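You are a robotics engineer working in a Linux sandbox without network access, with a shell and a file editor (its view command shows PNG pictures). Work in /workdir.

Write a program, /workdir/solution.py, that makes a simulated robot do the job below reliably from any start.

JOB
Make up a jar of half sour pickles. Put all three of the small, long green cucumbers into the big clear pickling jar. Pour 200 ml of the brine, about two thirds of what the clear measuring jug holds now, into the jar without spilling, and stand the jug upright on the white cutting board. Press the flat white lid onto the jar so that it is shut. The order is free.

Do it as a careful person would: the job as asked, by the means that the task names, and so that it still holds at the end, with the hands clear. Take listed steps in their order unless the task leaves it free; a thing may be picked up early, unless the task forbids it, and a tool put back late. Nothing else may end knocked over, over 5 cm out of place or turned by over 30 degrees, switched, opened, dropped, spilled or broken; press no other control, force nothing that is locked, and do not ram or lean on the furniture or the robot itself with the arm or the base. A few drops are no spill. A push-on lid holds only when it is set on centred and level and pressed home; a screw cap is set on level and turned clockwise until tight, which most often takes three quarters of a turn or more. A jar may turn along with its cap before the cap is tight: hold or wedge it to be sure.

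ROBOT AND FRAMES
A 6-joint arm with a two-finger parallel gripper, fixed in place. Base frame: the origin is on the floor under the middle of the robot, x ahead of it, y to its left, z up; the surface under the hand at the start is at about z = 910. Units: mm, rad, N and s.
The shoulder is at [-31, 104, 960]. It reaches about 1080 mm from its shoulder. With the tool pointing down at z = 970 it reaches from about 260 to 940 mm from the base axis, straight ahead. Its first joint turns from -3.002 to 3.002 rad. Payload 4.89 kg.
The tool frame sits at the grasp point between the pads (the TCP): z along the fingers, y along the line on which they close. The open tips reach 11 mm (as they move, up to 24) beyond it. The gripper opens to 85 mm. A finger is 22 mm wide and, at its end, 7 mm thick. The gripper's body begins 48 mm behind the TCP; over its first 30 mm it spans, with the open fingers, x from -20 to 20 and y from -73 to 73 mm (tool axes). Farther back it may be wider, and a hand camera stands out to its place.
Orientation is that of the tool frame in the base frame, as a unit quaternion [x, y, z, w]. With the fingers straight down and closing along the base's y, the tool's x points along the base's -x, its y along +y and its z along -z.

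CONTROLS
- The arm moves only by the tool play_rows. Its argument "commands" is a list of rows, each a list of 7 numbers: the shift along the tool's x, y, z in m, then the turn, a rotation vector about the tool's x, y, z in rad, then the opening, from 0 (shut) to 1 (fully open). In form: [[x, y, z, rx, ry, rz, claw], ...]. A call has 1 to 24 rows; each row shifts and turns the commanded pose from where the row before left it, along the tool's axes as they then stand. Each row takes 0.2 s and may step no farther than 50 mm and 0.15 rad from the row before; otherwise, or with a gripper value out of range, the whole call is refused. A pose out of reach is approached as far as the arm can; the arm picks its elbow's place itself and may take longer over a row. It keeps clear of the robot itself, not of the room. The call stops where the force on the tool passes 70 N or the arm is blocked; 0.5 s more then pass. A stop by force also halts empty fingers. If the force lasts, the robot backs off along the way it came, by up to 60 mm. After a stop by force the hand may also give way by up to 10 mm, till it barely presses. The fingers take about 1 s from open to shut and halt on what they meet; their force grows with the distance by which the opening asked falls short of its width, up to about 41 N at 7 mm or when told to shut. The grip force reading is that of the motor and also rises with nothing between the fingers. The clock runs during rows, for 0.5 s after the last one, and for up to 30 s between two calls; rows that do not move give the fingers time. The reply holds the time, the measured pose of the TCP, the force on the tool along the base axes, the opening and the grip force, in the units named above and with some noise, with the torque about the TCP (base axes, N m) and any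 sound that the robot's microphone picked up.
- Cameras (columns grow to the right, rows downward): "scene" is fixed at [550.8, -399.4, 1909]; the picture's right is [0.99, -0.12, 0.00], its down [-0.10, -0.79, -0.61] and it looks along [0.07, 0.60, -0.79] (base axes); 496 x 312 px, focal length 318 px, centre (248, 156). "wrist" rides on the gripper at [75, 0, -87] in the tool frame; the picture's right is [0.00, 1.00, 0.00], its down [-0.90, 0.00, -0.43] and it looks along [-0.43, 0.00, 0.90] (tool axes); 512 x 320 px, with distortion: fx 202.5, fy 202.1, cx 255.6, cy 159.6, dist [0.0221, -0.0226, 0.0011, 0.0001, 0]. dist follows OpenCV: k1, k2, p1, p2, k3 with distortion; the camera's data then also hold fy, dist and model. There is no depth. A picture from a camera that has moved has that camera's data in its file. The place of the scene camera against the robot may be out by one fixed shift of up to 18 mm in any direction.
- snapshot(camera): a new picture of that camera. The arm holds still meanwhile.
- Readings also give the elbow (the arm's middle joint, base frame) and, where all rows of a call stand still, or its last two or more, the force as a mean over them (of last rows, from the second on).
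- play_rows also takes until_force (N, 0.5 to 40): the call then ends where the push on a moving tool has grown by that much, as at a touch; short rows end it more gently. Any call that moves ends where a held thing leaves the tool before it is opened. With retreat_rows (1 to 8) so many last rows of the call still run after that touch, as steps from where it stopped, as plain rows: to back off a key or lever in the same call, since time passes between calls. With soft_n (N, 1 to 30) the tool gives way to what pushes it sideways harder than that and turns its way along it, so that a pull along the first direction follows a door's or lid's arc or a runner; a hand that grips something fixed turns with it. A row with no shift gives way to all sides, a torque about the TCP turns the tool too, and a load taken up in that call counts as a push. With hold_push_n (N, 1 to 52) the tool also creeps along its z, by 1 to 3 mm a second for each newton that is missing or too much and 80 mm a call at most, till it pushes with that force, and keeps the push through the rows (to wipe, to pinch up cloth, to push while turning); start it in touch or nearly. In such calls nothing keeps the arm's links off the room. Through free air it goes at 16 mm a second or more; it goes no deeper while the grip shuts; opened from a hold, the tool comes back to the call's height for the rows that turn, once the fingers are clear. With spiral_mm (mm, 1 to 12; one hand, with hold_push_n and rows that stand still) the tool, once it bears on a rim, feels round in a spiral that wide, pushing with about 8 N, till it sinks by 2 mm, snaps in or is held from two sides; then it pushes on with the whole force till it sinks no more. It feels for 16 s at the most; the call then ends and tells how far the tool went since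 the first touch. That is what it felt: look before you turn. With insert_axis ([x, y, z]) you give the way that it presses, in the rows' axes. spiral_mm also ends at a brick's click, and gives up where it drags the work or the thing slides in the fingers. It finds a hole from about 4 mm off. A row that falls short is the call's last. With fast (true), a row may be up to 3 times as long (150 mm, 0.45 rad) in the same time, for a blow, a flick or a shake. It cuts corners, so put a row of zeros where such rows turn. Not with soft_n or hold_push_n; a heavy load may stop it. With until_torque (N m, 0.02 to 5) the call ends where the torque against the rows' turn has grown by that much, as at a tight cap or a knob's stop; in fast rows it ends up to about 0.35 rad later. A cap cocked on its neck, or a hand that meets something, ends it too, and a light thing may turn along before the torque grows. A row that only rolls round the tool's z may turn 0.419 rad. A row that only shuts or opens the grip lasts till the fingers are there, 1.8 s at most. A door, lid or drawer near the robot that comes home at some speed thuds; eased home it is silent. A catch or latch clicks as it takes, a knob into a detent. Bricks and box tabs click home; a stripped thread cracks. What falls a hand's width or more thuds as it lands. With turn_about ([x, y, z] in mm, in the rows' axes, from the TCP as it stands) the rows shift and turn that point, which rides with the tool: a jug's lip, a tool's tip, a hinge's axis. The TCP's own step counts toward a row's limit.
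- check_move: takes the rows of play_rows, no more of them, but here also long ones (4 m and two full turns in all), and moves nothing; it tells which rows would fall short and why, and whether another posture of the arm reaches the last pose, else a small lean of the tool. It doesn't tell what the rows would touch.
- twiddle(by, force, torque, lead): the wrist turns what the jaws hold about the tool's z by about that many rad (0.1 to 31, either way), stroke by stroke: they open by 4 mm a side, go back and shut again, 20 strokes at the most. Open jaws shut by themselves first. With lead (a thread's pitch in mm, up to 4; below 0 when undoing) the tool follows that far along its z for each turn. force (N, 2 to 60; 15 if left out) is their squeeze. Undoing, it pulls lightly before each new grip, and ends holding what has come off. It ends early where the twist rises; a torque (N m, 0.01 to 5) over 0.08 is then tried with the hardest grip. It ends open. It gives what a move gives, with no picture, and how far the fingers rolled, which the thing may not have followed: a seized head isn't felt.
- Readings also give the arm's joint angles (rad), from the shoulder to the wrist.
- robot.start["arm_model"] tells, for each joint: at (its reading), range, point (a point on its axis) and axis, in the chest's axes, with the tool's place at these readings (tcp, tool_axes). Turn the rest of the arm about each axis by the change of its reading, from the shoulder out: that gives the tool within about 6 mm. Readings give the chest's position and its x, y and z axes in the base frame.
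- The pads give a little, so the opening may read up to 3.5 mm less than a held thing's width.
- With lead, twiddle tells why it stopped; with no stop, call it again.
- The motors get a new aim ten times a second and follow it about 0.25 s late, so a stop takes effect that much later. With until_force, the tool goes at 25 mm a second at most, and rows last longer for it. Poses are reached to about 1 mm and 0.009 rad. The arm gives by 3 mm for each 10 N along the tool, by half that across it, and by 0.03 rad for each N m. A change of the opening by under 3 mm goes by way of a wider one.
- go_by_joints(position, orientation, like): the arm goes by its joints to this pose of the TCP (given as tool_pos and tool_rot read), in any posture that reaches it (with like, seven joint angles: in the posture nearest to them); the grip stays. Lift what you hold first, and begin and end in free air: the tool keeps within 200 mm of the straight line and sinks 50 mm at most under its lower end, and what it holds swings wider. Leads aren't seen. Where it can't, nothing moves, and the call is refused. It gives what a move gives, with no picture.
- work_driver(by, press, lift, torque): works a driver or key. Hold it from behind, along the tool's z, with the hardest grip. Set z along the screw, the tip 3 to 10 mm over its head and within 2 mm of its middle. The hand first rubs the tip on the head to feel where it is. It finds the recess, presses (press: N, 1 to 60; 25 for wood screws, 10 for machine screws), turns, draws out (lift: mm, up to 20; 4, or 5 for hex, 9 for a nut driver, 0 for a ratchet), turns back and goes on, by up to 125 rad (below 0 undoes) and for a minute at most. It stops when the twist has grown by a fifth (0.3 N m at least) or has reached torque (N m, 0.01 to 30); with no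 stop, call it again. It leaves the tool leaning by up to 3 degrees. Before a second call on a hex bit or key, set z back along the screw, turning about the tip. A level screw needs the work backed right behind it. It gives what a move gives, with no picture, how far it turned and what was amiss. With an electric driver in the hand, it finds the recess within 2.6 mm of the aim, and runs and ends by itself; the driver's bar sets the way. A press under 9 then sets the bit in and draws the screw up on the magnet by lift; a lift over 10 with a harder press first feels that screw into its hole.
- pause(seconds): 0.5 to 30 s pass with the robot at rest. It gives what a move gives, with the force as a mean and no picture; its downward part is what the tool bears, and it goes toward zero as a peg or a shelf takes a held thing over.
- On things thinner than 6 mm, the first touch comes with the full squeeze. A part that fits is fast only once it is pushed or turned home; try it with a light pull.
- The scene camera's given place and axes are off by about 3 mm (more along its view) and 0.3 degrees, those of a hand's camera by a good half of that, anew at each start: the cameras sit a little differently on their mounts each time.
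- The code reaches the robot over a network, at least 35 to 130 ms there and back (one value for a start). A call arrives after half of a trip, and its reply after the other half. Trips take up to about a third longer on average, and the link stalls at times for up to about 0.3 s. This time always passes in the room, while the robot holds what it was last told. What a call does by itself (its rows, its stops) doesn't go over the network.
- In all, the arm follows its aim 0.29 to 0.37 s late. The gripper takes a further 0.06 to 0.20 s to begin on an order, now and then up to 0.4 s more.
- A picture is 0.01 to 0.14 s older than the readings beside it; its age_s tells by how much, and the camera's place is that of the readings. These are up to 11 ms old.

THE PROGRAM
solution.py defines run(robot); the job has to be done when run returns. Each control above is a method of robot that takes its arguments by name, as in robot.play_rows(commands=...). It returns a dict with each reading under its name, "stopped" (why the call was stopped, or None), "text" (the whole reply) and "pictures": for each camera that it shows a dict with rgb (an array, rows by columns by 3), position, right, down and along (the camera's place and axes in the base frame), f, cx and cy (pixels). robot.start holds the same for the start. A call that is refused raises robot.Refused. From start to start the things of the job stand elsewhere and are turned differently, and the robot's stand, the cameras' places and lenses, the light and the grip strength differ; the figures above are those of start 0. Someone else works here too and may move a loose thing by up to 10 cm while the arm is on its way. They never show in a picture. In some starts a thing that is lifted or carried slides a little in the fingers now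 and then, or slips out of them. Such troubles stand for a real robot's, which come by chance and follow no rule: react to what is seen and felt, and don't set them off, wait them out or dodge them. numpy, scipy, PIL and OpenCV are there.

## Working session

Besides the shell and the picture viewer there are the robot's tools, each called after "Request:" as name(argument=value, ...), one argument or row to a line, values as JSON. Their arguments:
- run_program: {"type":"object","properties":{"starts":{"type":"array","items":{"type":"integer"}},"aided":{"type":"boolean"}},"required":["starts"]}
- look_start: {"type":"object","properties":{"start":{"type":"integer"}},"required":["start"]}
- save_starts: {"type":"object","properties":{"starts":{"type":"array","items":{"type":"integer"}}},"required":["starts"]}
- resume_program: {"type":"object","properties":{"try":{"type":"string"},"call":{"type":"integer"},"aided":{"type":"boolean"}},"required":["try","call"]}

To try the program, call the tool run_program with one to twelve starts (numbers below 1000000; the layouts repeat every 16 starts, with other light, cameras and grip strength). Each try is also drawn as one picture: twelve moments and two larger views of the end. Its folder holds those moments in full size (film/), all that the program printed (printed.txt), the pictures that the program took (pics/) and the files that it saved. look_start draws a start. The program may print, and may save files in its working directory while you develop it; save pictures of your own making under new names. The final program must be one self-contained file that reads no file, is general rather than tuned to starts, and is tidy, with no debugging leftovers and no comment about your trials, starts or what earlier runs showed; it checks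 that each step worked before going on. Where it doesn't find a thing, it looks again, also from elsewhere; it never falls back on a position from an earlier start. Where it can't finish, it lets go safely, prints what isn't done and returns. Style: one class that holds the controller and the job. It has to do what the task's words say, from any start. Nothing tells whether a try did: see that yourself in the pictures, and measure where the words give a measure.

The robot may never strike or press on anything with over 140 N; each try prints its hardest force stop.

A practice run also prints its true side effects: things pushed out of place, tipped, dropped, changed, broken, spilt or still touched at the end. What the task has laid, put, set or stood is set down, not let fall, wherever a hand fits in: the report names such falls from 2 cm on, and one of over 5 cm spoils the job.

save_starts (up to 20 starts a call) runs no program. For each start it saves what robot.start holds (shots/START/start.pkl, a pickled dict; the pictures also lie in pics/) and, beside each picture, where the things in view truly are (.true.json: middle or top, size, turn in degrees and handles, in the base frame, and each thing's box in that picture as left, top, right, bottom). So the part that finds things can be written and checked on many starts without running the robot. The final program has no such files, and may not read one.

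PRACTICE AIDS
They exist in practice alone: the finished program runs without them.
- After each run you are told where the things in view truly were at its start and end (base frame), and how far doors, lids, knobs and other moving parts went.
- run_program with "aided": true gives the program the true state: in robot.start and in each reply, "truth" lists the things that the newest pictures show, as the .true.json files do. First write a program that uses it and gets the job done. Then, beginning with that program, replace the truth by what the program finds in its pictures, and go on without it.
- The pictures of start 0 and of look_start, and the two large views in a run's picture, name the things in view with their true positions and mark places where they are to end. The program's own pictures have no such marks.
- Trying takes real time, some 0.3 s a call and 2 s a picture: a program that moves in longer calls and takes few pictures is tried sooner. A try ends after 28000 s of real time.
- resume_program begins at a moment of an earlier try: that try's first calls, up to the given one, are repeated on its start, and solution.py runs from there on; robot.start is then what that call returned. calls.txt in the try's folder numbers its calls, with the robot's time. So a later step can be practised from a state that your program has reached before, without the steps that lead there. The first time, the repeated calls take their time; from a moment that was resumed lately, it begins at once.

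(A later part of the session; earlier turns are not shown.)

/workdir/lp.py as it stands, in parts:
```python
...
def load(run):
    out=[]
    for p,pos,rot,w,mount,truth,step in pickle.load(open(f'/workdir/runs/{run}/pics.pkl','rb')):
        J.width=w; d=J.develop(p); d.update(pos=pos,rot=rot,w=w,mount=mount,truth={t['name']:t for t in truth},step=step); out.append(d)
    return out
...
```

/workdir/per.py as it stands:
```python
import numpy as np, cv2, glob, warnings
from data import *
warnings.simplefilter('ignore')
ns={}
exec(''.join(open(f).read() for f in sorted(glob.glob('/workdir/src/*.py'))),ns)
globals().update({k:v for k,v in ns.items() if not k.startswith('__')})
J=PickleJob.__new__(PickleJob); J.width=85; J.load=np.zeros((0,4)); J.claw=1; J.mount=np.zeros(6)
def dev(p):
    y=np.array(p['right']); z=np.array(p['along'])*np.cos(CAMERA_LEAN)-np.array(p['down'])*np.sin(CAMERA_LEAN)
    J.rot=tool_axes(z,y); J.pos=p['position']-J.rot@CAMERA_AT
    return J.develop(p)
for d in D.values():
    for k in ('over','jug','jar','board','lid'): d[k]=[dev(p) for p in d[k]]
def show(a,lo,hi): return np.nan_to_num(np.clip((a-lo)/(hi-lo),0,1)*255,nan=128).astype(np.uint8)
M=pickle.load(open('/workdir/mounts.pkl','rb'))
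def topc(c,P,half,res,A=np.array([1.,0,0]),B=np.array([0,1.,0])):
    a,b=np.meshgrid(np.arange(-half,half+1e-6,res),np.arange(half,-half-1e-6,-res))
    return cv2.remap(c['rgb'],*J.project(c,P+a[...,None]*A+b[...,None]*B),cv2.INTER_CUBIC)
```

Request:
run_program(
  starts=[41,42,43,44,45,46,47,48,49,50,51,52],
  aided=true,
)

```text
start 41: the program ran to its end; ended at 544 s after 270 calls; force stops 0; side effects: none; picture: runs/028_start41/film.png
truly, at the start (base frame, mm): pickling cucumber middle [475.0, 602.0, 935.0], turned -129.0 degrees; pickling jar middle [633.0, 293.0, 1005.0], turned 6.0 degrees; pickling cucumber middle [356.0, 654.0, 934.0], turned 150.0 degrees; pickling cucumber middle [412.0, 503.0, 934.0], turned 94.0 degrees; measuring jug middle [906.0, 94.0, 982.0], turned 125.0 degrees; cutting board top [466.0, 593.0, 920.0], turned -45.0 degrees
truly, at the end (base frame, mm): pickling jar middle [634.0, 293.0, 1005.0], turned 6.0 degrees; measuring jug middle [449.0, 585.0, 992.0], turned 137.0 degrees; cutting board top [466.0, 593.0, 920.0], turned -45.0 degrees; cutting board middle [479.0, 580.0, 915.0], turned -44.0 degrees; paper towel roll middle [298.0, 749.0, 945.0], turned -138.0 degrees; dried chili pepper middle [552.0, 765.0, 912.0], turned -93.0 degrees; small glass bowl middle [526.0, 831.0, 933.0], turned -45.0 degrees; paper towel middle [260.0, 748.0, 910.0]; salt lid middle [630.0, 946.0, 1086.0], turned 136.0 degrees; jar lid middle [634.0, 293.0, 1097.0], turned -72.0 degrees; measuring spoon middle [635.0, 963.0, 1091.0], turned -107.0 degrees; lime middle [738.0, 752.0, 933.0], turned -40.0 degrees; salt canister middle [630.0, 946.0, 1001.0], turned 136.0 degrees; lime middle [775.0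, 678.0, 933.0], turned 35.0 degrees
truly, parts that move: toaster lever slides from 0 (shut) to 48 (open) mm: -0 at the start, -0 to -0 on the way, -0 at the end; box flap turns from 0 (shut) to 150 (open) degrees: -0 at the start, -0 to -0 on the way, -0 at the end; cancel button slides from 0 (shut) to 2 (open) mm: -0 at the start, -0 to -0 on the way, -0 at the end; browning dial turns from 0 (shut) to 250 (open) degrees: 0 at the start, 0 to 0 on the way, 0 at the end; bowl cupboard drawer slides from 0 (shut) to 475 (open) mm: 0 at the start, 0 to 0 on the way, 0 at the end; blender speed dial turns from 0 (shut) to 120 (open) degrees: 0 at the start, 0 to 0 on the way, 0 at the end
3 cucumbers and about 199 ml of brine went into the jar, and it is shut.
cpu 28

start 42: the program ran to its end; ended at 644 s after 306 calls; force stops 0; side effects: none; picture: runs/028_start42/film.png
truly, at the start (base frame, mm): pickling cucumber middle [546.0, 672.0, 935.0], turned -129.0 degrees; pickling jar middle [714.0, 300.0, 1005.0], turned 38.0 degrees; pickling cucumber middle [536.0, 548.0, 934.0], turned 49.0 degrees; pickling cucumber middle [666.0, 623.0, 934.0], turned 117.0 degrees; measuring jug middle [890.0, 390.0, 982.0], turned -179.0 degrees; cutting board top [536.0, 664.0, 920.0], turned -45.0 degrees
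truly, at the end (base frame, mm): pickling jar middle [714.0, 300.0, 1005.0], turned 38.0 degrees; measuring jug middle [516.0, 655.0, 992.0], turned 164.0 degrees; cutting board top [536.0, 664.0, 920.0], turned -45.0 degrees; cutting board middle [550.0, 651.0, 915.0], turned -44.0 degrees; paper towel roll middle [368.0, 820.0, 945.0], turned -138.0 degrees; paper towel middle [331.0, 819.0, 910.0]; dried chili pepper middle [623.0, 836.0, 912.0], turned -93.0 degrees; small glass bowl middle [597.0, 902.0, 933.0], turned -45.0 degrees; jar lid middle [714.0, 300.0, 1097.0], turned -13.0 degrees; salt lid middle [701.0, 1017.0, 1086.0], turned 136.0 degrees
truly, parts that move: toaster lever slides from 0 (shut) to 48 (open) mm: -0 at the start, -0 to -0 on the way, -0 at the end; cancel button slides from 0 (shut) to 2 (open) mm: -0 at the start, -0 to -0 on the way, -0 at the end; browning dial turns from 0 (shut) to 250 (open) degrees: 0 at the start, 0 to 0 on the way, 0 at the end; bowl cupboard drawer slides from 0 (shut) to 475 (open) mm: 0 at the start, 0 to 0 on the way, 0 at the end; box flap turns from 0 (shut) to 150 (open) degrees: -0 at the start, -0 to -0 on the way, -0 at the end; blender speed dial turns from 0 (shut) to 120 (open) degrees: 0 at the start, 0 to 0 on the way, 0 at the end
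3 cucumbers and about 204 ml of brine went into the jar, and it is shut.
cpu 33

start 43: the program ran to its end; ended at 774 s after 426 calls; force stops 0; side effects: none; picture: runs/028_start43/film.png
truly, at the start (base frame, mm): pickling cucumber middle [439.0, 637.0, 935.0], turned -129.0 degrees; pickling jar middle [698.0, 426.0, 1005.0], turned -175.0 degrees; pickling cucumber middle [325.0, 604.0, 934.0], turned -13.0 degrees; pickling cucumber middle [411.0, 521.0, 934.0], turned 22.0 degrees; measuring jug middle [896.0, 93.0, 982.0], turned 83.0 degrees; cutting board top [430.0, 629.0, 920.0], turned -45.0 degrees; jar lid middle [587.0, -7.0, 916.0], turned -45.0 degrees
truly, at the end (base frame, mm): pickling jar middle [699.0, 426.0, 1005.0], turned -175.0 degrees; measuring jug middle [421.0, 622.0, 992.0], turned 120.0 degrees; cutting board top [430.0, 629.0, 920.0], turned -45.0 degrees; jar lid middle [532.0, -63.0, 916.0], turned -45.0 degrees; blender plug middle [845.0, -265.0, 1060.0], turned -135.0 degrees; blender cord middle [1048.0, -59.0, 925.0]
truly, parts that move: toaster lever slides from 0 (shut) to 48 (open) mm: -0 at the start, -0 to -0 on the way, -0 at the end; cancel button slides from 0 (shut) to 2 (open) mm: -0 at the start, -0 to -0 on the way, -0 at the end; browning dial turns from 0 (shut) to 250 (open) degrees: 0 at the start, 0 to 0 on the way, 0 at the end; bowl cupboard drawer slides from 0 (shut) to 475 (open) mm: 0 at the start, 0 to 0 on the way, 0 at the end; blender speed dial turns from 0 (shut) to 120 (open) degrees: 0 at the start, 0 to 0 on the way, 0 at the end; box flap turns from 0 (shut) to 150 (open) degrees: -0 at the start, -0 to -0 on the way, -0 at the end; wall cupboard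 light button slides from 0 (shut) to 2 (open) mm: -0 at the start, -0 to -0 on the way, -0 at the end
Trouble at 502 s: there is no way to the jar with the lid
Trouble at 570 s: the counter's edge is not to be seen
Trouble at 620 s: the counter's edge is not to be seen
Trouble at 670 s: the counter's edge is not to be seen
Trouble at 720 s: the counter's edge is not to be seen
Trouble at 769 s: the counter's edge is not to be seen
Not done: pressing the lid onto the jar; seeing that the jug still stands on the board
cpu 33

start 44: the program ran to its end; ended at 599 s after 278 calls; force stops 0; side effects: none; picture: runs/028_start44/film.png
truly, at the start (base frame, mm): pickling cucumber middle [439.0, 637.0, 935.0], turned -129.0 degrees; pickling jar middle [644.0, 323.0, 1005.0], turned -163.0 degrees; pickling cucumber middle [374.0, 732.0, 934.0], turned 97.0 degrees; pickling cucumber middle [415.0, 503.0, 934.0], turned 105.0 degrees; measuring jug middle [868.0, 151.0, 982.0], turned 118.0 degrees; cutting board top [430.0, 629.0, 920.0], turned -45.0 degrees
truly, at the end (base frame, mm): pickling jar middle [644.0, 323.0, 1005.0], turned -163.0 degrees; measuring jug middle [437.0, 624.0, 992.0], turned 102.0 degrees; cutting board top [430.0, 629.0, 920.0], turned -45.0 degrees; cutting board middle [444.0, 615.0, 915.0], turned -44.0 degrees; paper towel roll middle [262.0, 785.0, 945.0], turned -138.0 degrees; dried chili pepper middle [517.0, 800.0, 912.0], turned -93.0 degrees; paper towel middle [225.0, 783.0, 910.0]; small glass bowl middle [491.0, 866.0, 933.0], turned -45.0 degrees; salt lid middle [595.0, 982.0, 1086.0], turned 136.0 degrees; jar lid middle [644.0, 323.0, 1097.0], turned -15.0 degrees; lime middle [702.0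, 788.0, 933.0], turned -40.0 degrees; lime middle [740.0, 714.0, 933.0], turned 35.0 degrees
truly, parts that move: cancel button slides from 0 (shut) to 2 (open) mm: -0 at the start, -0 to -0 on the way, -0 at the end; browning dial turns from 0 (shut) to 250 (open) degrees: 0 at the start, 0 to 0 on the way, 0 at the end; toaster lever slides from 0 (shut) to 48 (open) mm: -0 at the start, -0 to -0 on the way, -0 at the end; wall cupboard light button slides from 0 (shut) to 2 (open) mm: -0 at the start, -0 to -0 on the way, -0 at the end; box flap turns from 0 (shut) to 150 (open) degrees: -0 at the start, -0 to -0 on the way, -0 at the end; blender speed dial turns from 0 (shut) to 120 (open) degrees: 0 at the start, 0 to 0 on the way, 0 at the end
3 cucumbers and about 206 ml of brine went into the jar, and it is shut.
cpu 26

start 45: the program ran to its end; ended at 587 s after 276 calls; force stops 0; side effects: none; picture: runs/028_start45/film.png
truly, at the start (base frame, mm): pickling cucumber middle [510.0, 637.0, 935.0], turned -129.0 degrees; pickling jar middle [661.0, 298.0, 1005.0], turned 164.0 degrees; pickling cucumber middle [501.0, 763.0, 934.0], turned 168.0 degrees; pickling cucumber middle [572.0, 503.0, 934.0], turned 20.0 degrees; measuring jug middle [861.0, 140.0, 982.0], turned 179.0 degrees; cutting board top [501.0, 629.0, 920.0], turned -45.0 degrees
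truly, at the end (base frame, mm): pickling jar middle [661.0, 298.0, 1005.0], turned 164.0 degrees; measuring jug middle [479.0, 617.0, 992.0], turned 162.0 degrees; cutting board top [501.0, 629.0, 920.0], turned -45.0 degrees; cutting board middle [515.0, 615.0, 915.0], turned -44.0 degrees; paper towel roll middle [333.0, 785.0, 945.0], turned -138.0 degrees; paper towel middle [296.0, 783.0, 910.0]; dried chili pepper middle [588.0, 801.0, 912.0], turned -93.0 degrees; small glass bowl middle [562.0, 866.0, 933.0], turned -45.0 degrees; jar lid middle [661.0, 298.0, 1097.0], turned -62.0 degrees; salt lid middle [666.0, 982.0, 1086.0], turned 136.0 degrees
truly, parts that move: browning dial turns from 0 (shut) to 250 (open) degrees: 0 at the start, 0 to 0 on the way, 0 at the end; toaster lever slides from 0 (shut) to 48 (open) mm: -0 at the start, -0 to -0 on the way, -0 at the end; cancel button slides from 0 (shut) to 2 (open) mm: -0 at the start, -0 to -0 on the way, -0 at the end; bowl cupboard drawer slides from 0 (shut) to 475 (open) mm: 0 at the start, 0 to 0 on the way, 0 at the end; wall cupboard light button slides from 0 (shut) to 2 (open) mm: -0 at the start, -0 to -0 on the way, -0 at the end; box flap turns from 0 (shut) to 150 (open) degrees: -0 at the start, -0 to -0 on the way, -0 at the end
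3 cucumbers and about 198 ml of brine went into the jar, and it is shut.
cpu 25

start 46: the program ran to its end; ended at 605 s after 303 calls; force stops 0; side effects: none; picture: runs/028_start46/film.png
truly, at the start (base frame, mm): pickling cucumber middle [546.0, 602.0, 935.0], turned -129.0 degrees; pickling jar middle [830.0, 375.0, 1005.0], turned 91.0 degrees; pickling cucumber middle [492.0, 704.0, 934.0], turned -146.0 degrees; pickling cucumber middle [453.0, 514.0, 934.0], turned -170.0 degrees; measuring jug middle [974.0, -34.0, 982.0], turned -48.0 degrees; cutting board top [536.0, 593.0, 920.0], turned -45.0 degrees
truly, at the end (base frame, mm): pickling jar middle [830.0, 375.0, 1005.0], turned 91.0 degrees; measuring jug middle [548.0, 476.0, 992.0], turned -52.0 degrees; cutting board top [536.0, 593.0, 920.0], turned -45.0 degrees; jar lid middle [828.0, 373.0, 1097.0], turned -42.0 degrees; cutting board middle [550.0, 580.0, 915.0], turned -44.0 degrees; dried chili pepper middle [623.0, 765.0, 912.0], turned -93.0 degrees; browning dial middle [932.0, 486.0, 948.0], turned to 0.0 degrees (shut 0.0, open 250.0); lime middle [846.0, 678.0, 933.0], turned 35.0 degrees; lime middle [884.0, 626.0, 933.0], turned -35.0 degrees; toaster lever middle [980.0, 541.0, 1020.0], slid to -0.0 (shut 0.0, open 48.0); box flap middle [962.0, 700.0, 1146.0], turned to -0.0 degrees (shut 0.0, open 150.0); paper towel roll middle [368.0, 749.0, 945.0], turned -138.0 degrees
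truly, parts that move: toaster lever slides from 0 (shut) to 48 (open) mm: -0 at the start, -0 to -0 on the way, -0 at the end; box flap turns from 0 (shut) to 150 (open) degrees: -0 at the start, -0 to -0 on the way, -0 at the end; cancel button slides from 0 (shut) to 2 (open) mm: -0 at the start, -0 to -0 on the way, -0 at the end; browning dial turns from 0 (shut) to 250 (open) degrees: 0 at the start, 0 to 0 on the way, 0 at the end; blender speed dial turns from 0 (shut) to 120 (open) degrees: 0 at the start, 0 to 0 on the way, 0 at the end; bowl cupboard drawer slides from 0 (shut) to 475 (open) mm: 0 at the start, 0 to 0 on the way, 0 at the end
3 cucumbers and about 211 ml of brine went into the jar, and it is shut.
cpu 30

start 47: the program ran to its end; ended at 555 s after 269 calls; force stops 0; side effects: none; picture: runs/028_start47/film.png
truly, at the start (base frame, mm): pickling cucumber middle [475.0, 602.0, 935.0], turned -129.0 degrees; pickling jar middle [659.0, 314.0, 1005.0], turned -157.0 degrees; pickling cucumber middle [348.0, 593.0, 934.0], turned 114.0 degrees; pickling cucumber middle [477.0, 464.0, 934.0], turned 135.0 degrees; measuring jug middle [821.0, 128.0, 982.0], turned 121.0 degrees; cutting board top [466.0, 593.0, 920.0], turned -45.0 degrees
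truly, at the end (base frame, mm): pickling jar middle [659.0, 314.0, 1005.0], turned -157.0 degrees; measuring jug middle [469.0, 591.0, 992.0], turned 106.0 degrees; cutting board top [466.0, 593.0, 920.0], turned -45.0 degrees; cutting board middle [479.0, 580.0, 915.0], turned -44.0 degrees; paper towel roll middle [298.0, 749.0, 945.0], turned -138.0 degrees; dried chili pepper middle [552.0, 765.0, 912.0], turned -93.0 degrees; paper towel middle [260.0, 748.0, 910.0]; small glass bowl middle [526.0, 831.0, 933.0], turned -45.0 degrees; salt lid middle [630.0, 946.0, 1086.0], turned 136.0 degrees; lime middle [738.0, 752.0, 933.0], turned -40.0 degrees; measuring spoon middle [635.0, 963.0, 1091.0], turned -107.0 degrees
truly, parts that move: toaster lever slides from 0 (shut) to 48 (open) mm: -0 at the start, -0 to -0 on the way, -0 at the end; box flap turns from 0 (shut) to 150 (open) degrees: -0 at the start, -0 to -0 on the way, -0 at the end; cancel button slides from 0 (shut) to 2 (open) mm: -0 at the start, -0 to -0 on the way, -0 at the end; browning dial turns from 0 (shut) to 250 (open) degrees: 0 at the start, 0 to 0 on the way, 0 at the end; bowl cupboard drawer slides from 0 (shut) to 475 (open) mm: 0 at the start, 0 to 0 on the way, 0 at the end
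3 cucumbers and about 198 ml of brine went into the jar, and it is shut.
cpu 25

start 48: the program ran to its end; ended at 750 s after 365 calls; force stops 0; side effects: none; picture: runs/028_start48/film.png
truly, at the start (base frame, mm): pickling cucumber middle [475.0, 602.0, 935.0], turned -129.0 degrees; pickling jar middle [791.0, 315.0, 1005.0], turned 65.0 degrees; pickling cucumber middle [410.0, 728.0, 934.0], turned 11.0 degrees; pickling cucumber middle [526.0, 477.0, 934.0], turned 40.0 degrees; measuring jug middle [929.0, 50.0, 982.0], turned 109.0 degrees; cutting board top [466.0, 593.0, 920.0], turned -45.0 degrees
truly, at the end (base frame, mm): pickling jar middle [791.0, 315.0, 1005.0], turned 65.0 degrees; measuring jug middle [453.0, 587.0, 992.0], turned 123.0 degrees; cutting board top [466.0, 593.0, 920.0], turned -45.0 degrees; cutting board middle [479.0, 580.0, 915.0], turned -44.0 degrees; paper towel roll middle [298.0, 749.0, 945.0], turned -138.0 degrees; dried chili pepper middle [552.0, 765.0, 912.0], turned -93.0 degrees; small glass bowl middle [526.0, 831.0, 933.0], turned -45.0 degrees; paper towel middle [260.0, 748.0, 910.0]; salt lid middle [630.0, 946.0, 1086.0], turned 136.0 degrees; measuring spoon middle [635.0, 963.0, 1091.0], turned -107.0 degrees; lime middle [738.0, 752.0, 933.0], turned -40.0 degrees; salt canister middle [630.0, 946.0, 1001.0], turned 136.0 degrees; lime middle [775.0, 678.0, 933.0], turned 35.0 degrees
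truly, parts that move: toaster lever slides from 0 (shut) to 48 (open) mm: -0 at the start, -0 to -0 on the way, -0 at the end; box flap turns from 0 (shut) to 150 (open) degrees: -0 at the start, -0 to -0 on the way, -0 at the end; cancel button slides from 0 (shut) to 2 (open) mm: -0 at the start, -0 to -0 on the way, -0 at the end; browning dial turns from 0 (shut) to 250 (open) degrees: 0 at the start, 0 to 0 on the way, 0 at the end; blender speed dial turns from 0 (shut) to 120 (open) degrees: 0 at the start, 0 to 0 on the way, 0 at the end
Trouble at 564 s: the arm does not reach its goal
Trouble at 609 s: the arm does not reach its goal
Trouble at 654 s: the arm does not reach its goal
Trouble at 698 s: the arm does not reach its goal
3 cucumbers and about 202 ml of brine went into the jar, and it is shut.
cpu 27

start 49: the program ran to its end; ended at 638 s after 292 calls; force stops 0; side effects: none; picture: runs/028_start49/film.png
truly, at the start (base frame, mm): pickling cucumber middle [439.0, 637.0, 935.0], turned -129.0 degrees; pickling jar middle [626.0, 373.0, 1005.0], turned 48.0 degrees; pickling cucumber middle [312.0, 679.0, 934.0], turned 18.0 degrees; pickling cucumber middle [519.0, 558.0, 934.0], turned -90.0 degrees; measuring jug middle [696.0, 185.0, 982.0], turned 34.0 degrees; cutting board top [430.0, 629.0, 920.0], turned -45.0 degrees
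truly, at the end (base frame, mm): pickling jar middle [626.0, 373.0, 1005.0], turned 48.0 degrees; measuring jug middle [436.0, 602.0, 992.0], turned -19.0 degrees; cutting board top [430.0, 629.0, 920.0], turned -45.0 degrees; cutting board middle [444.0, 615.0, 915.0], turned -44.0 degrees; paper towel roll middle [262.0, 785.0, 945.0], turned -138.0 degrees; paper towel middle [225.0, 783.0, 910.0]; dried chili pepper middle [517.0, 800.0, 912.0], turned -93.0 degrees; jar lid middle [626.0, 373.0, 1097.0], turned -50.0 degrees; small glass bowl middle [491.0, 866.0, 933.0], turned -45.0 degrees; salt lid middle [595.0, 982.0, 1086.0], turned 136.0 degrees
truly, parts that move: toaster lever slides from 0 (shut) to 48 (open) mm: -0 at the start, -0 to -0 on the way, -0 at the end; cancel button slides from 0 (shut) to 2 (open) mm: -0 at the start, -0 to -0 on the way, -0 at the end; browning dial turns from 0 (shut) to 250 (open) degrees: 0 at the start, 0 to 0 on the way, 0 at the end; box flap turns from 0 (shut) to 150 (open) degrees: -0 at the start, -0 to -0 on the way, -0 at the end; bowl cupboard drawer slides from 0 (shut) to 475 (open) mm: 0 at the start, 0 to 0 on the way, 0 at the end; blender speed dial turns from 0 (shut) to 120 (open) degrees: 0 at the start, 0 to 0 on the way, 0 at the end
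3 cucumbers and about 197 ml of brine went into the jar, and it is shut.
cpu 27

start 50: the program ran to its end; ended at 557 s after 278 calls; force stops 0; side effects: none; picture: runs/028_start50/film.png
truly, at the start (base frame, mm): pickling cucumber middle [439.0, 637.0, 935.0], turned -129.0 degrees; pickling jar middle [630.0, 258.0, 1005.0], turned 117.0 degrees; pickling cucumber middle [427.0, 509.0, 934.0], turned 93.0 degrees; pickling cucumber middle [499.0, 730.0, 934.0], turned -47.0 degrees; measuring jug middle [924.0, 232.0, 982.0], turned -66.0 degrees; cutting board top [430.0, 629.0, 920.0], turned -45.0 degrees
truly, at the end (base frame, mm): pickling jar middle [630.0, 258.0, 1005.0], turned 117.0 degrees; measuring jug middle [426.0, 593.0, 992.0], turned -81.0 degrees; cutting board top [430.0, 629.0, 920.0], turned -45.0 degrees; cutting board middle [444.0, 615.0, 915.0], turned -44.0 degrees; paper towel roll middle [262.0, 785.0, 945.0], turned -138.0 degrees; paper towel middle [225.0, 783.0, 910.0]; dried chili pepper middle [517.0, 800.0, 912.0], turned -93.0 degrees; small glass bowl middle [491.0, 866.0, 933.0], turned -45.0 degrees; salt lid middle [595.0, 982.0, 1086.0], turned 136.0 degrees
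truly, parts that move: browning dial turns from 0 (shut) to 250 (open) degrees: 0 at the start, 0 to 0 on the way, 0 at the end; toaster lever slides from 0 (shut) to 48 (open) mm: -0 at the start, -0 to -0 on the way, -0 at the end; cancel button slides from 0 (shut) to 2 (open) mm: -0 at the start, -0 to -0 on the way, -0 at the end; box flap turns from 0 (shut) to 150 (open) degrees: -0 at the start, -0 to -0 on the way, -0 at the end; bowl cupboard drawer slides from 0 (shut) to 475 (open) mm: 0 at the start, 0 to 0 on the way, 0 at the end; blender speed dial turns from 0 (shut) to 120 (open) degrees: 0 at the start, 0 to 0 on the way, 0 at the end
3 cucumbers and about 196 ml of brine went into the jar, and it is shut.
cpu 27

start 51: the program ran to its end; ended at 566 s after 274 calls; force stops 0; side effects: none; picture: runs/028_start51/film.png
truly, at the start (base frame, mm): pickling cucumber middle [546.0, 672.0, 935.0], turned -129.0 degrees; pickling jar middle [756.0, 390.0, 1005.0], turned 144.0 degrees; pickling cucumber middle [415.0, 727.0, 934.0], turned -15.0 degrees; pickling cucumber middle [573.0, 472.0, 934.0], turned -95.0 degrees; measuring jug middle [839.0, 177.0, 982.0], turned 165.0 degrees; cutting board top [536.0, 664.0, 920.0], turned -45.0 degrees
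truly, at the end (base frame, mm): pickling jar middle [756.0, 390.0, 1005.0], turned 144.0 degrees; measuring jug middle [519.0, 654.0, 992.0], turned 142.0 degrees; cutting board top [536.0, 664.0, 920.0], turned -45.0 degrees; cutting board middle [550.0, 651.0, 915.0], turned -44.0 degrees; paper towel roll middle [368.0, 820.0, 945.0], turned -138.0 degrees; paper towel middle [331.0, 819.0, 910.0]; dried chili pepper middle [623.0, 836.0, 912.0], turned -93.0 degrees; jar lid middle [756.0, 390.0, 1097.0], turned -47.0 degrees; small glass bowl middle [597.0, 902.0, 933.0], turned -45.0 degrees
truly, parts that move: cancel button slides from 0 (shut) to 2 (open) mm: -0 at the start, -0 to -0 on the way, -0 at the end; browning dial turns from 0 (shut) to 250 (open) degrees: 0 at the start, 0 to 0 on the way, 0 at the end; toaster lever slides from 0 (shut) to 48 (open) mm: -0 at the start, -0 to -0 on the way, -0 at the end; wall cupboard light button slides from 0 (shut) to 2 (open) mm: -0 at the start, -0 to -0 on the way, -0 at the end; box flap turns from 0 (shut) to 150 (open) degrees: -0 at the start, -0 to -0 on the way, -0 at the end
3 cucumbers and about 197 ml of brine went into the jar, and it is shut.
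cpu 25

start 52: the program ran to its end; ended at 691 s after 320 calls; force stops 0; side effects: none; picture: runs/028_start52/film.png
truly, at the start (base frame, mm): pickling cucumber middle [475.0, 672.0, 935.0], turned -129.0 degrees; pickling jar middle [621.0, 280.0, 1005.0], turned -135.0 degrees; pickling cucumber middle [562.0, 599.0, 934.0], turned 73.0 degrees; pickling cucumber middle [398.0, 554.0, 934.0], turned 128.0 degrees; measuring jug middle [729.0, 431.0, 982.0], turned 149.0 degrees; cutting board top [466.0, 664.0, 920.0], turned -45.0 degrees
truly, at the end (base frame, mm): pickling jar middle [621.0, 280.0, 1005.0], turned -135.0 degrees; measuring jug middle [464.0, 635.0, 992.0], turned -37.0 degrees; cutting board top [466.0, 664.0, 920.0], turned -45.0 degrees; cutting board middle [479.0, 651.0, 915.0], turned -44.0 degrees; paper towel roll middle [298.0, 820.0, 945.0], turned -138.0 degrees; paper towel middle [260.0, 819.0, 910.0]; dried chili pepper middle [552.0, 836.0, 912.0], turned -93.0 degrees; small glass bowl middle [526.0, 902.0, 933.0], turned -45.0 degrees; salt lid middle [630.0, 1017.0, 1086.0], turned 136.0 degrees
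truly, parts that move: browning dial turns from 0 (shut) to 250 (open) degrees: 0 at the start, 0 to 0 on the way, 0 at the end; toaster lever slides from 0 (shut) to 48 (open) mm: -0 at the start, -0 to -0 on the way, -0 at the end; cancel button slides from 0 (shut) to 2 (open) mm: -0 at the start, -0 to -0 on the way, -0 at the end; box flap turns from 0 (shut) to 150 (open) degrees: -0 at the start, -0 to -0 on the way, -0 at the end; bowl cupboard drawer slides from 0 (shut) to 475 (open) mm: 0 at the start, 0 to 0 on the way, 0 at the end
3 cucumbers and about 201 ml of brine went into the jar, and it is shut.
cpu 32
```

```bash
cd /workdir; grep -n "stand_jug" runs/028_start43/log.txt; awk '/stand_jug/{f=1} f' runs/028_start43/log.txt | cut -c1-190 | head -48
```

```text
80: 434.4 stand_jug  
 434.4 stand_jug  
 pic 22 jar[699,426,1005]y-175t0jug[421,622,992]y120t0
 443.6 spot_jug [[0.84, [428.4, 609.2, 920.0], -1.04], [0.08, [534.5, 562.7, 920.0], -2.73], [0.01, [392.8, 605.9, 920.0], 0.96]] 
 pic 23 jar[699,426,1005]y-175t0jug[421,622,992]y120t0
 447.6 spot_jar [[0.66, [697.6, 426.2, 910.0]], [0.13, [713.6, 531.5, 910.0]], [0.01, [780.7, 373.2, 910.0]]] 
    pic 24 jar[699,426,1005]y-175t0jug[421,622,992]y120t0lid[587,-7,916]y-45t0
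    452.6 spot_lid [[0.49, [587.5, -7.5, 910.0]], [0.49, [587.4, -7.5, 910.0]], [0.06, [622.3, 4.6, 910.0]]] 
    pic 25 jar[699,426,1005]y-175t0jug[421,622,992]y120t0lid[587,-7,916]y-45t0
    455.2 spot_edge [[520.8, -75.3, 910.0], 0.95] 
    pic 26 jar[699,426,1005]y-175t0jug[421,622,992]y120t0lid[587,-7,916]y-45t0
    457.7 spot_lid [[0.5, [587.1, -7.5, 910.0]], [0.5, [587.2, -7.4, 910.0]], [0.07, [623.1, 4.9, 910.0]]] 
       pic 27 jar[699,426,1005]y-175t0jug[421,622,992]y120t0lid[587,-7,916]y-45t0
       464.0 spot_lid [[0.4, [586.7, -7.8, 910.0]], [0.09, [600.9, -9.2, 910.0]], [0.04, [593.6, 29.8, 910.0]]] 
    474.5 slide_lid  
    pic 28 jar[699,426,1005]y-175t0jug[421,622,992]y120t0lid[533,-63,916]y-45t0
    479.7 spot_lid [[0.49, [532.6, -64.3, 910.0]], [0.17, [399.4, -50.2, 910.0]], [0.05, [539.1, -32.2, 910.0]]] 
    479.7 hooking_side 1.05 
 502.5 fetch_lid [0.0, 1.0, 0.0] 
    502.5 hooking_side  
Trouble at 502 s: there is no way to the jar with the lid
    505.9 weigh 0.47 ((1.5,), [-0.04, 0.0, 0.03], 11.6, 37.6, 207)
    512.8 carry  
    * 516.1 [505.7, -120.1, 915.7] [0.3, -0.2, 1.8] [0.08, -0.05, -0.02] 11.6 38.0 ['stopped in row 13: the force on the tool changed by as much as was ask']
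 522.0 let_go  
 pic 29 jar[699,426,1005]y-175t0jug[421,622,992]y120t0
 534.5 spot_lid [[0.09, [616.9, 499.9, 1093.0]], [0.09, [723.0, 416.7, 1093.0]], [0.04, [575.3, 464.9, 1093.0]]] 
 pic 30 jar[699,426,1005]y-175t0jug[421,622,992]y120t0
 537.5 spot_lid [[0.09, [609.2, 438.4, 1093.0]], [0.08, [634.8, 501.3, 1093.0]], [0.04, [605.5, 523.3, 1093.0]]] 
 pic 31 jar[699,426,1005]y-175t0jug[421,622,992]y120t0
 540.7 spot_jar [[0.76, [700.0, 423.3, 910.0]], [0.16, [712.1, 537.7, 910.0]], [0.01, [691.7, 572.4, 910.0]]] 
    pic 32 jar[699,426,1005]y-175t0jug[421,622,992]y120t0lid[533,-63,916]y-45t0
    545.5 spot_lid [[0.47, [532.2, -63.1, 910.0]], [0.05, [539.3, -34.9, 910.0]], [0.05, [576.4, -61.7, 910.0]]] 
       pic 33 jar[699,426,1005]y-175t0jug[421,622,992]y120t0lid[533,-63,916]y-45t0
       553.7 spot_lid [[0.48, [532.8, -63.0, 910.0]], [0.05, [511.5, -84.3, 910.0]], [0.04, [505.1, -49.4, 910.0]]] 
       * 560.3 [531.0, -62.5, 946.0] [-0.8, -0.2, 0.1] [0.0, 0.0, -0.02] 0.2 28.3 ['stopped in row 15: the force on the tool changed by as much as was ask']
    560.3 touch_lid 0.0 
    pic 34 jar[699,426,1005]y-175t0jug[421,622,992]y120t0lid[533,-63,916]y-45t0
    564.0 spot_edge [[521.2, -74.3, 910.0], 0.21] 
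    pic 35 jar[699,426,1005]y-175t0jug[421,622,992]y120t0lid[533,-63,916]y-45t0
    566.7 spot_edge [[520.1, -75.3, 910.0], 0.15] 
    pic 36 jar[699,426,1005]y-175t0jug[421,622,992]y120t0lid[533,-63,916]y-45t0
    569.9 spot_edge [[520.5, -75.0, 910.0], 0.16] 
Trouble at 570 s: the counter's edge is not to be seen
    572.0 weigh 0.1 ((1.5,), [0.03, -0.02, -0.02], 0.2, 28.4, 207)
 574.5 let_go  
 pic 37 jar[699,426,1005]y-175t0jug[421,622,992]y120t0
 584.0 spot_lid [[0.1, [617.7, 499.9, 1093.0]], [0.07, [693.3, 419.7, 1093.0]], [0.05, [575.7, 461.6, 1093.0]]] 
 pic 38 jar[699,426,1005]y-175t0jug[421,622,992]y120t0
```

```bash
cd /workdir && awk '/set_lid_on/{f=1} f' runs/028_start48/log.txt | cut -c1-190 | head -34; echo ...; tail -14 runs/028_start48/log.txt | cut -c1-190
```

```text
 530.8 set_lid_on  
 pic 31 jar[791,315,1005]y65t0jug[453,587,992]y123t0lid[771,280,1100]y-53t13
 539.4 spot_lid [[0.35, [772.1, 282.7, 1093.0]], [0.11, [795.1, 309.0, 1093.0]], [0.08, [764.6, 257.8, 1093.0]]] 
       pic 32 jar[791,315,1005]y65t0jug[453,587,992]y123t0lid[771,280,1100]y-53t13
       549.1 spot_lid [[0.35, [771.1, 281.8, 1093.0]], [0.06, [754.8, 255.6, 1093.0]], [0.04, [738.3, 296.4, 1093.0]]] 
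       * 556.3 [768.7, 280.4, 1131.1] [-0.2, -0.4, 1.2] [-0.01, -0.01, 0.01] 0.0 27.0 ['stopped in row 16: the force on the tool changed by as much as was ask']
    556.3 touch_lid 0.39 
Trouble at 564 s: the arm does not reach its goal
    565.8 weigh 0.03 ((1.5,), [0.0, -0.01, 0.01], 0.0, 26.4, 202)
 572.4 let_go  
 pic 33 jar[791,315,1005]y65t0jug[453,587,992]y123t0lid[771,278,1100]y-53t13
 581.6 spot_lid [[0.34, [772.5, 281.9, 1093.0]], [0.11, [796.0, 309.9, 1093.0]], [0.09, [764.6, 258.1, 1093.0]]] 
 pic 34 jar[791,315,1005]y65t0jug[453,587,992]y123t0lid[771,278,1100]y-53t13
 584.4 spot_lid [[0.35, [772.4, 281.8, 1093.0]], [0.11, [795.4, 309.3, 1093.0]], [0.08, [764.1, 257.8, 1093.0]]] 
       pic 35 jar[791,315,1005]y65t0jug[453,587,992]y123t0lid[771,278,1100]y-53t13
       594.3 spot_lid [[0.36, [771.2, 281.0, 1093.0]], [0.06, [755.7, 254.7, 1093.0]], [0.04, [738.5, 295.1, 1093.0]]] 
       * 601.6 [768.4, 279.9, 1131.1] [0.8, -0.1, 0.3] [-0.01, 0.02, 0.0] 0.0 24.0 ['stopped in row 16: the force on the tool changed by as much as was ask']
    601.6 touch_lid 0.39 
Trouble at 609 s: the arm does not reach its goal
    611.1 weigh 0.4 ((1.5,), [-0.04, 0.0, -0.02], 0.0, 23.5, 202)
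 617.3 let_go  
 pic 36 jar[791,315,1005]y65t0jug[453,587,992]y123t0lid[771,278,1100]y-53t13
 626.8 spot_lid [[0.34, [772.4, 281.8, 1093.0]], [0.11, [795.4, 309.1, 1093.0]], [0.08, [764.3, 258.1, 1093.0]]] 
 pic 37 jar[791,315,1005]y65t0jug[453,587,992]y123t0lid[771,278,1100]y-53t13
 629.5 spot_lid [[0.34, [772.3, 281.8, 1093.0]], [0.11, [795.4, 309.0, 1093.0]], [0.08, [763.6, 257.5, 1093.0]]] 
       pic 38 jar[791,315,1005]y65t0jug[453,587,992]y123t0lid[771,278,1100]y-53t13
       639.4 spot_lid [[0.35, [771.0, 281.0, 1093.0]], [0.06, [756.1, 254.0, 1093.0]], [0.05, [738.4, 294.7, 1093.0]]] 
       * 646.8 [768.1, 280.4, 1131.2] [-0.2, -0.2, 1.3] [0.02, 0.02, 0.0] 0.1 26.4 ['stopped in row 17: the force on the tool changed by as much as was ask']
    646.8 touch_lid 0.49 
Trouble at 654 s: the arm does not reach its goal
    656.3 weigh 0.02 ((1.5,), [0.0, -0.01, 0.0], 0.1, 26.4, 202)
 662.5 let_go  
 pic 39 jar[791,315,1005]y65t0jug[453,587,992]y123t0lid[771,277,1100]y-53t13
 672.0 spot_lid [[0.35, [772.4, 281.3, 1093.0]], [0.13, [785.0, 309.5, 1093.0]], [0.09, [762.7, 253.8, 1093.0]]] 
...
    700.4 weigh 0.03 ((1.5,), [0.02, 0.03, -0.02], 0.0, 25.6, 202)
 706.6 let_go  
 pic 42 jar[791,315,1005]y65t0jug[453,587,992]y123t0lid[770,276,1100]y-53t14
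 716.1 spot_lid [[0.33, [771.9, 282.0, 1093.0]], [0.11, [786.1, 312.5, 1093.0]], [0.08, [758.0, 262.4, 1093.0]]] 
 pic 43 jar[791,315,1005]y65t0jug[453,587,992]y123t0lid[770,276,1100]y-53t14
 718.7 spot_lid [[0.33, [771.4, 280.5, 1093.0]], [0.12, [785.8, 309.0, 1093.0]], [0.07, [757.3, 262.4, 1093.0]]] 
       pic 44 jar[791,315,1005]y65t0jug[453,587,992]y123t0lid[770,276,1100]y-53t14
       728.7 spot_lid [[0.35, [770.0, 279.1, 1093.0]], [0.06, [754.3, 253.8, 1093.0]], [0.04, [740.0, 292.3, 1093.0]]] 
       * 736.0 [765.8, 278.6, 1130.5] [0.2, -0.6, 0.8] [0.03, 0.0, -0.01] 0.0 26.6 ['stopped in row 16: the force on the tool changed by as much as was ask']
    736.0 touch_lid -0.21 
 740.7 press_lid True [767.8, 278.5, 1185.3]
 pic 45 jar[791,315,1005]y65t0jug[453,587,992]y123t0lid[630,946,1086]y136t0
 750.1 spot_jug [[0.94, [460.4, 574.4, 920.0], -0.97], [0.06, [450.1, 542.1, 920.0], 0.39], [0.03, [425.6, 571.8, 920.0], 0.94]] 
3 cucumbers and about 202 ml of brine went into the jar, and it is shut.
```

```bash
cd /workdir && awk '/fetch_lid/{f=1} f{print} /set_lid_on/{exit}' runs/028_start48/log.txt | cut -c1-220; for s in 41 42 44 45 46 47 49 50 51 52; do echo == $s; awk '/fetch_lid/{f=1} f{print}' runs/028_start$s/log.txt | grep -E "held_lid|\* |touch_lid|lid\[" | sed -E 's/jar\[[^ ]*t0jug\[[^ ]*t0lid/lid/' | cut -c1-130 | sed -n 1,11p; done 2>&1 | head -60
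```

```text
 493.6 fetch_lid [0.0, 1.0, 0.0] 
    493.6 hooking_side 1.05 
    505.5 carry  
    pic 29 jar[791,315,1005]y65t0jug[453,587,992]y123t0lid[754,255,1238]y-50t15
    506.7 spot_held_lid [[0.2, -2.8, 60.6], [-0.01, 1.0, 0.04], 0.5] 
    506.7 spot_jar [[0.83, [789.6, 313.8, 910.0]], [0.12, [732.9, 226.6, 910.0]], [0.11, [882.5, 268.1, 910.0]]] 
    pic 30 jar[791,315,1005]y65t0jug[453,587,992]y123t0lid[795,323,1150]y-50t12
    512.7 spot_held_lid [[-0.6, -2.0, 70.1], [0.0, 1.0, 0.03], 0.46] 
    * 516.5 [760.1, 262.2, 1132.0] [-0.5, -0.3, -0.4] [-0.06, 0.01, -0.02] 11.6 36.0 ['stopped in row 8: the force on the tool changed by as much as was aske']
 530.8 set_lid_on  
== 41
    pic 29 lid[579,255,1238]y-73t14
    484.2 spot_held_lid [[-6.0, -2.2, 63.1], [-0.02, 1.0, 0.03], 0.35] 
    pic 30 lid[636,303,1149]y-73t13
    489.8 spot_held_lid [[-1.9, -1.8, 65.0], [-0.01, 1.0, 0.03], 0.28] 
    * 496.0 [586.5, 260.5, 1121.3] [0.2, 1.0, 0.3] [-0.01, -0.05, -0.01] 11.6 30.9 ['stopped in row 13: the force on the tool chan
    * 499.0 [582.2, 257.7, 1123.2] [0.9, -0.7, 0.3] [-0.01, 0.0, -0.03] 11.6 31.1 ['stopped in row 8: the force on the tool change
 pic 31 lid[633,293,1099]y-72t0
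       pic 32 lid[633,293,1099]y-72t0
       * 531.4 [633.4, 291.4, 1128.7] [1.0, 0.0, 1.4] [-0.04, -0.03, 0.0] 0.0 20.8 ['stopped in row 17: the force on the tool chan
    531.4 touch_lid -0.3 
    * 534.0 [633.3, 291.2, 1126.8] [-2.0, -0.3, 25.5] [-0.04, 0.1, 0.01] 0.0 21.0 ['heard: snap']
== 42
    pic 30 lid[722,230,1238]y-13t15
    582.4 spot_held_lid [[-1.8, -3.5, 58.9], [-0.02, 1.0, 0.06], 0.36] 
    pic 31 lid[712,308,1150]y-13t11
    587.4 spot_held_lid [[-1.8, -2.1, 64.2], [-0.01, 1.0, 0.03], 0.44] 
    * 594.0 [719.3, 245.6, 1120.8] [0.0, -0.3, 0.8] [0.05, 0.01, 0.0] 11.6 23.8 ['stopped in row 13: the force on the tool changed
    * 596.9 [719.3, 241.7, 1122.2] [0.1, -0.2, -0.1] [0.0, -0.03, -0.02] 11.6 24.1 ['stopped in row 7: the force on the tool chang
 pic 32 lid[714,300,1099]y-13t0
       pic 33 lid[714,300,1099]y-13t0
       * 629.9 [714.7, 300.1, 1128.4] [-0.3, -0.7, 0.7] [-0.01, 0.0, -0.01] 0.0 14.1 ['stopped in row 16: the force on the tool ch
    629.9 touch_lid -0.6 
    * 632.7 [714.4, 299.9, 1126.9] [-0.2, 1.0, 25.8] [-0.03, 0.06, 0.0] 0.0 14.3 ['heard: snap']
== 44
    pic 29 lid[652,256,1238]y-14t15
    535.0 spot_held_lid [[-1.2, -2.2, 61.4], [-0.02, 1.0, 0.04], 0.35] 
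    pic 30 lid[643,332,1150]y-14t12
    539.3 spot_held_lid [[-0.8, -2.7, 59.4], [-0.01, 1.0, 0.04], 0.46] 
    * 546.3 [649.6, 272.8, 1119.1] [0.4, -0.3, 1.3] [0.03, 0.01, -0.02] 11.5 22.9 ['stopped in row 14: the force on the tool chang
    * 550.7 [650.6, 262.0, 1121.0] [0.0, 0.2, 0.7] [0.02, 0.05, 0.0] 11.5 22.9 ['stopped in row 14: the force on the tool changed 
 pic 31 lid[644,324,1099]y-15t0
       pic 32 lid[644,324,1099]y-15t0
       * 584.7 [644.5, 325.9, 1128.4] [0.9, -1.0, -0.3] [0.02, -0.02, -0.04] 0.0 13.2 ['stopped in row 18: the force on the tool c
    584.7 touch_lid -0.6 
    * 587.5 [644.5, 325.7, 1126.6] [-3.2, -1.2, 25.9] [-0.03, 0.13, -0.01] 0.0 13.3 ['heard: snap']
== 45
    pic 29 lid[615,249,1236]y-61t15
    523.2 spot_held_lid [[0.8, -2.9, 57.7], [-0.01, 1.0, 0.05], 0.47] 
    pic 30 lid[670,308,1150]y-61t12
    528.9 spot_held_lid [[1.9, -3.4, 59.4], [-0.01, 1.0, 0.05], 0.26] 
    * 535.5 [627.9, 258.9, 1119.3] [0.8, 0.7, 0.9] [-0.01, 0.02, 0.04] 11.8 22.9 ['stopped in row 13: the force on the tool change
    * 539.8 [619.3, 249.8, 1121.2] [-0.2, 0.6, -0.6] [0.06, -0.03, 0.0] 11.8 22.7 ['stopped in row 14: the force on the tool chang
 pic 31 lid[660,296,1099]y-62t0
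       pic 32 lid[660,296,1099]y-62t0
       * 573.1 [660.0, 297.1, 1128.5] [-0.3, 0.3, 0.1] [0.01, -0.01, -0.03] 0.2 13.2 ['stopped in row 15: the force on the tool ch
    573.1 touch_lid -0.5 
    * 575.9 [660.9, 298.9, 1126.7] [4.4, 5.3, 24.0] [0.16, -0.08, 0.01] 0.2 13.2 ['heard: snap']
== 46
    pic 31 lid[792,314,1237]y-42t14
    545.2 spot_held_lid [[-1.8, -1.8, 65.2], [0.0, 1.0, 0.03], 0.33] 
    pic 32 lid[830,380,1150]y-42t13
    550.6 spot_held_lid [[-1.5, -2.2, 58.3], [-0.01, 1.0, 0.04], 0.35] 
    * 557.2 [803.7, 333.5, 1119.0] [0.6, -0.9, 0.0] [0.04, -0.06, -0.02] 11.7 41.8 ['stopped in row 13: the force on the tool chan
    * 560.9 [798.0, 323.3, 1121.3] [-0.6, 0.2, 1.0] [0.12, -0.06, -0.05] 11.7 42.0 ['stopped in row 12: the force on the tool chan
 pic 33 lid[828,374,1099]y-42t0
       pic 34 lid[828,374,1099]y-42t0
       * 593.2 [817.9, 368.7, 1130.8] [-0.1, -0.3, 0.7] [0.02, -0.01, 0.01] 0.0 31.7 ['stopped in row 17: the force on the tool ch
    593.2 touch_lid -0.59 
    * 597.5 [818.4, 367.3, 1183.6] [0.1, -0.3, -0.7] [-0.01, 0.01, -0.04] 0.0 32.5 ['heard: snap']
```

```bash
cd /workdir && cat lp.py; python3 lp.py 028_start48 29 30 31 32
```

```text
from per import *
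def load(run):
    out=[]
    for p,pos,rot,w,mount,truth,step in pickle.load(open(f'/workdir/runs/{run}/pics.pkl','rb')):
        J.width=w; d=J.develop(p); d.update(pos=pos,rot=rot,w=w,mount=mount,truth={t['name']:t for t in truth},step=step); out.append(d)
    return out
def use(p): J.pos,J.rot,J.width,J.mount=p['pos'],p['rot'],p['w'],p['mount']; return p
if __name__=='__main__':
    import sys
    P=load(sys.argv[1]); grid([P[int(k)]['rgb'] for k in sys.argv[2:]],2,'v/s.png',1.25)
```

```bash
cd /workdir && cat > ev.py <<'EOF'
import pickle,sys,glob,numpy as np,re
for d in sorted(glob.glob(f'runs/{sys.argv[1]}_start*'),key=lambda s:int(s.split('start')[1])):
    try: P=pickle.load(open(d+'/pics.pkl','rb'))
    except Exception as e: print(d,e); continue
    last={}; ev=[]; cu=[]
    for k,(p,pos,rot,w,mount,truth,step) in enumerate(P):
        for t in truth:
            if 'centre' not in t: continue
            n=t['name']; c=np.array(t['centre'])
            if n in('pickling jar','measuring jug','jar lid','cutting board'):
                if n in last and np.linalg.norm(c-last[n])>6 and c[2]<{'pickling jar':2000,'measuring jug':985,'jar lid':930,'cutting board':2000}[n] and np.linalg.norm(c[:2]-pos[:2])>0: ev.append(f"p{k}:{n.split()[-1]}{np.linalg.norm(c-last[n]):.0f}")
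                last[n]=c
            if n=='pickling cucumber' and 925<c[2]<940 and np.linalg.norm(c[:2]-last.get('pickling jar',c*0)[:2])>80:
                if not any(np.linalg.norm(c-x)<6 for x in cu):
                    cu.append(c)
                    if len(cu)>3: ev.append(f"p{k}:cuc{min(np.linalg.norm(c-x) for x in cu[:3]):.0f}")
    L=open(d+'/log.txt').read()
    shut=[t for P_ in P[::-1] for t in P_[5] if t['name']=='jar lid'][:1]
    print(d[5:],'snap' if 'heard: snap' in L else 'NOSNAP','thuds',L.count('heard: thud'),'restage',L.count('better_place'),ev,re.findall(r'Trouble at (\d+)',L))
EOF
python3 ev.py 028; grep -h "\* " runs/028_start4[1-4]/log.txt | grep -v heard | cut -c1-150 | head -32
```

```text
028_start41 snap thuds 0 restage 0 ['p28:lid79'] []
028_start42 snap thuds 0 restage 1 ['p21:jug170', 'p29:lid78'] []
028_start43 NOSNAP thuds 0 restage 0 ['p28:lid78'] ['502', '570', '620', '670', '720', '769']
028_start44 snap thuds 0 restage 0 ['p28:lid78'] []
028_start45 snap thuds 0 restage 0 ['p28:lid79'] []
028_start46 snap thuds 0 restage 1 ['p21:jug8', 'p30:lid81'] []
028_start47 snap thuds 0 restage 0 ['p28:lid77'] []
028_start48 NOSNAP thuds 0 restage 0 ['p28:lid78'] ['564', '609', '654', '698']
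028_start49 snap thuds 0 restage 1 ['p21:jug10', 'p29:lid81'] []
028_start50 snap thuds 0 restage 0 ['p28:lid79'] []
028_start51 snap thuds 0 restage 0 ['p28:lid81'] []
028_start52 snap thuds 0 restage 2 ['p22:jug52', 'p23:jug91', 'p31:lid80'] []
       * 238.8 [851.4, 154.1, 1014.4] [0.1, 0.1, 0.5] [0.01, 0.01, 0.0] 28.5 0.0 ['stopped in row 13: the force on the tool changed by as much as was 
       * 397.0 [378.7, 627.2, 1034.8] [0.2, 0.2, -0.7] [0.13, -0.01, -0.01] 10.3 30.3 ['stopped in row 17: the force on the tool changed by as much as
    * 496.0 [586.5, 260.5, 1121.3] [0.2, 1.0, 0.3] [-0.01, -0.05, -0.01] 11.6 30.9 ['stopped in row 13: the force on the tool changed by as much as wa
    * 499.0 [582.2, 257.7, 1123.2] [0.9, -0.7, 0.3] [-0.01, 0.0, -0.03] 11.6 31.1 ['stopped in row 8: the force on the tool changed by as much as was 
       * 531.4 [633.4, 291.4, 1128.7] [1.0, 0.0, 1.4] [-0.04, -0.03, 0.0] 0.0 20.8 ['stopped in row 17: the force on the tool changed by as much as wa
       * 281.4 [939.5, 187.1, 1045.9] [-0.2, 0.3, -1.5] [0.02, -0.02, 0.0] 5.4 22.5 ['stopped in row 21: the force on the tool changed by as much as w
       * 307.7 [874.6, 227.5, 1014.7] [1.6, -0.1, -0.4] [0.01, 0.05, 0.01] 27.6 0.0 ['stopped in row 13: the force on the tool changed by as much as w
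       * 493.6 [436.3, 666.6, 1026.8] [0.3, 0.2, -1.5] [-0.02, -0.01, 0.01] 10.2 24.1 ['stopped in row 20: the force on the tool changed by as much as
    * 594.0 [719.3, 245.6, 1120.8] [0.0, -0.3, 0.8] [0.05, 0.01, 0.0] 11.6 23.8 ['stopped in row 13: the force on the tool changed by as much as was a
    * 596.9 [719.3, 241.7, 1122.2] [0.1, -0.2, -0.1] [0.0, -0.03, -0.02] 11.6 24.1 ['stopped in row 7: the force on the tool changed by as much as was
       * 629.9 [714.7, 300.1, 1128.4] [-0.3, -0.7, 0.7] [-0.01, 0.0, -0.01] 0.0 14.1 ['stopped in row 16: the force on the tool changed by as much as 
       * 246.9 [895.8, 173.3, 1015.8] [0.1, -0.4, 0.9] [0.01, -0.02, -0.02] 27.6 0.0 ['stopped in row 13: the force on the tool changed by as much as 
       * 429.0 [368.8, 685.5, 1029.6] [-0.8, -0.3, -1.1] [0.08, 0.06, 0.02] 9.7 37.7 ['stopped in row 19: the force on the tool changed by as much as 
    * 516.1 [505.7, -120.1, 915.7] [0.3, -0.2, 1.8] [0.08, -0.05, -0.02] 11.6 38.0 ['stopped in row 13: the force on the tool changed by as much as wa
       * 560.3 [531.0, -62.5, 946.0] [-0.8, -0.2, 0.1] [0.0, 0.0, -0.02] 0.2 28.3 ['stopped in row 15: the force on the tool changed by as much as was
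       * 609.6 [531.4, -63.8, 945.9] [0.2, 0.2, -0.8] [-0.02, 0.02, -0.01] 0.0 27.8 ['stopped in row 16: the force on the tool changed by as much as w
       * 660.6 [531.7, -64.2, 945.9] [1.2, 0.1, -0.3] [0.01, 0.03, -0.02] 0.0 27.8 ['stopped in row 17: the force on the tool changed by as much as wa
       * 710.0 [533.7, -62.5, 946.0] [0.1, 0.6, -0.1] [-0.01, 0.0, 0.0] 0.0 28.0 ['stopped in row 15: the force on the tool changed by as much as was 
       * 759.4 [531.8, -63.4, 946.0] [1.1, -0.6, 0.2] [-0.02, 0.01, 0.01] 0.0 28.2 ['stopped in row 15: the force on the tool changed by as much as wa
       * 260.0 [820.4, 215.6, 1015.0] [0.4, 0.4, -0.3] [0.03, 0.0, -0.02] 28.4 0.1 ['stopped in row 13: the force on the tool changed by as much as wa
       * 447.5 [397.6, 700.3, 1030.6] [-0.3, 0.0, 0.9] [-0.01, 0.01, 0.02] 10.1 23.2 ['stopped in row 19: the force on the tool changed by as much as 
    * 546.3 [649.6, 272.8, 1119.1] [0.4, -0.3, 1.3] [0.03, 0.01, -0.02] 11.5 22.9 ['stopped in row 14: the force on the tool changed by as much as was
    * 550.7 [650.6, 262.0, 1121.0] [0.0, 0.2, 0.7] [0.02, 0.05, 0.0] 11.5 22.9 ['stopped in row 14: the force on the tool changed by as much as was as
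       * 584.7 [644.5, 325.9, 1128.4] [0.9, -1.0, -0.3] [0.02, -0.02, -0.04] 0.0 13.2 ['stopped in row 18: the force on the tool changed by as much as
```

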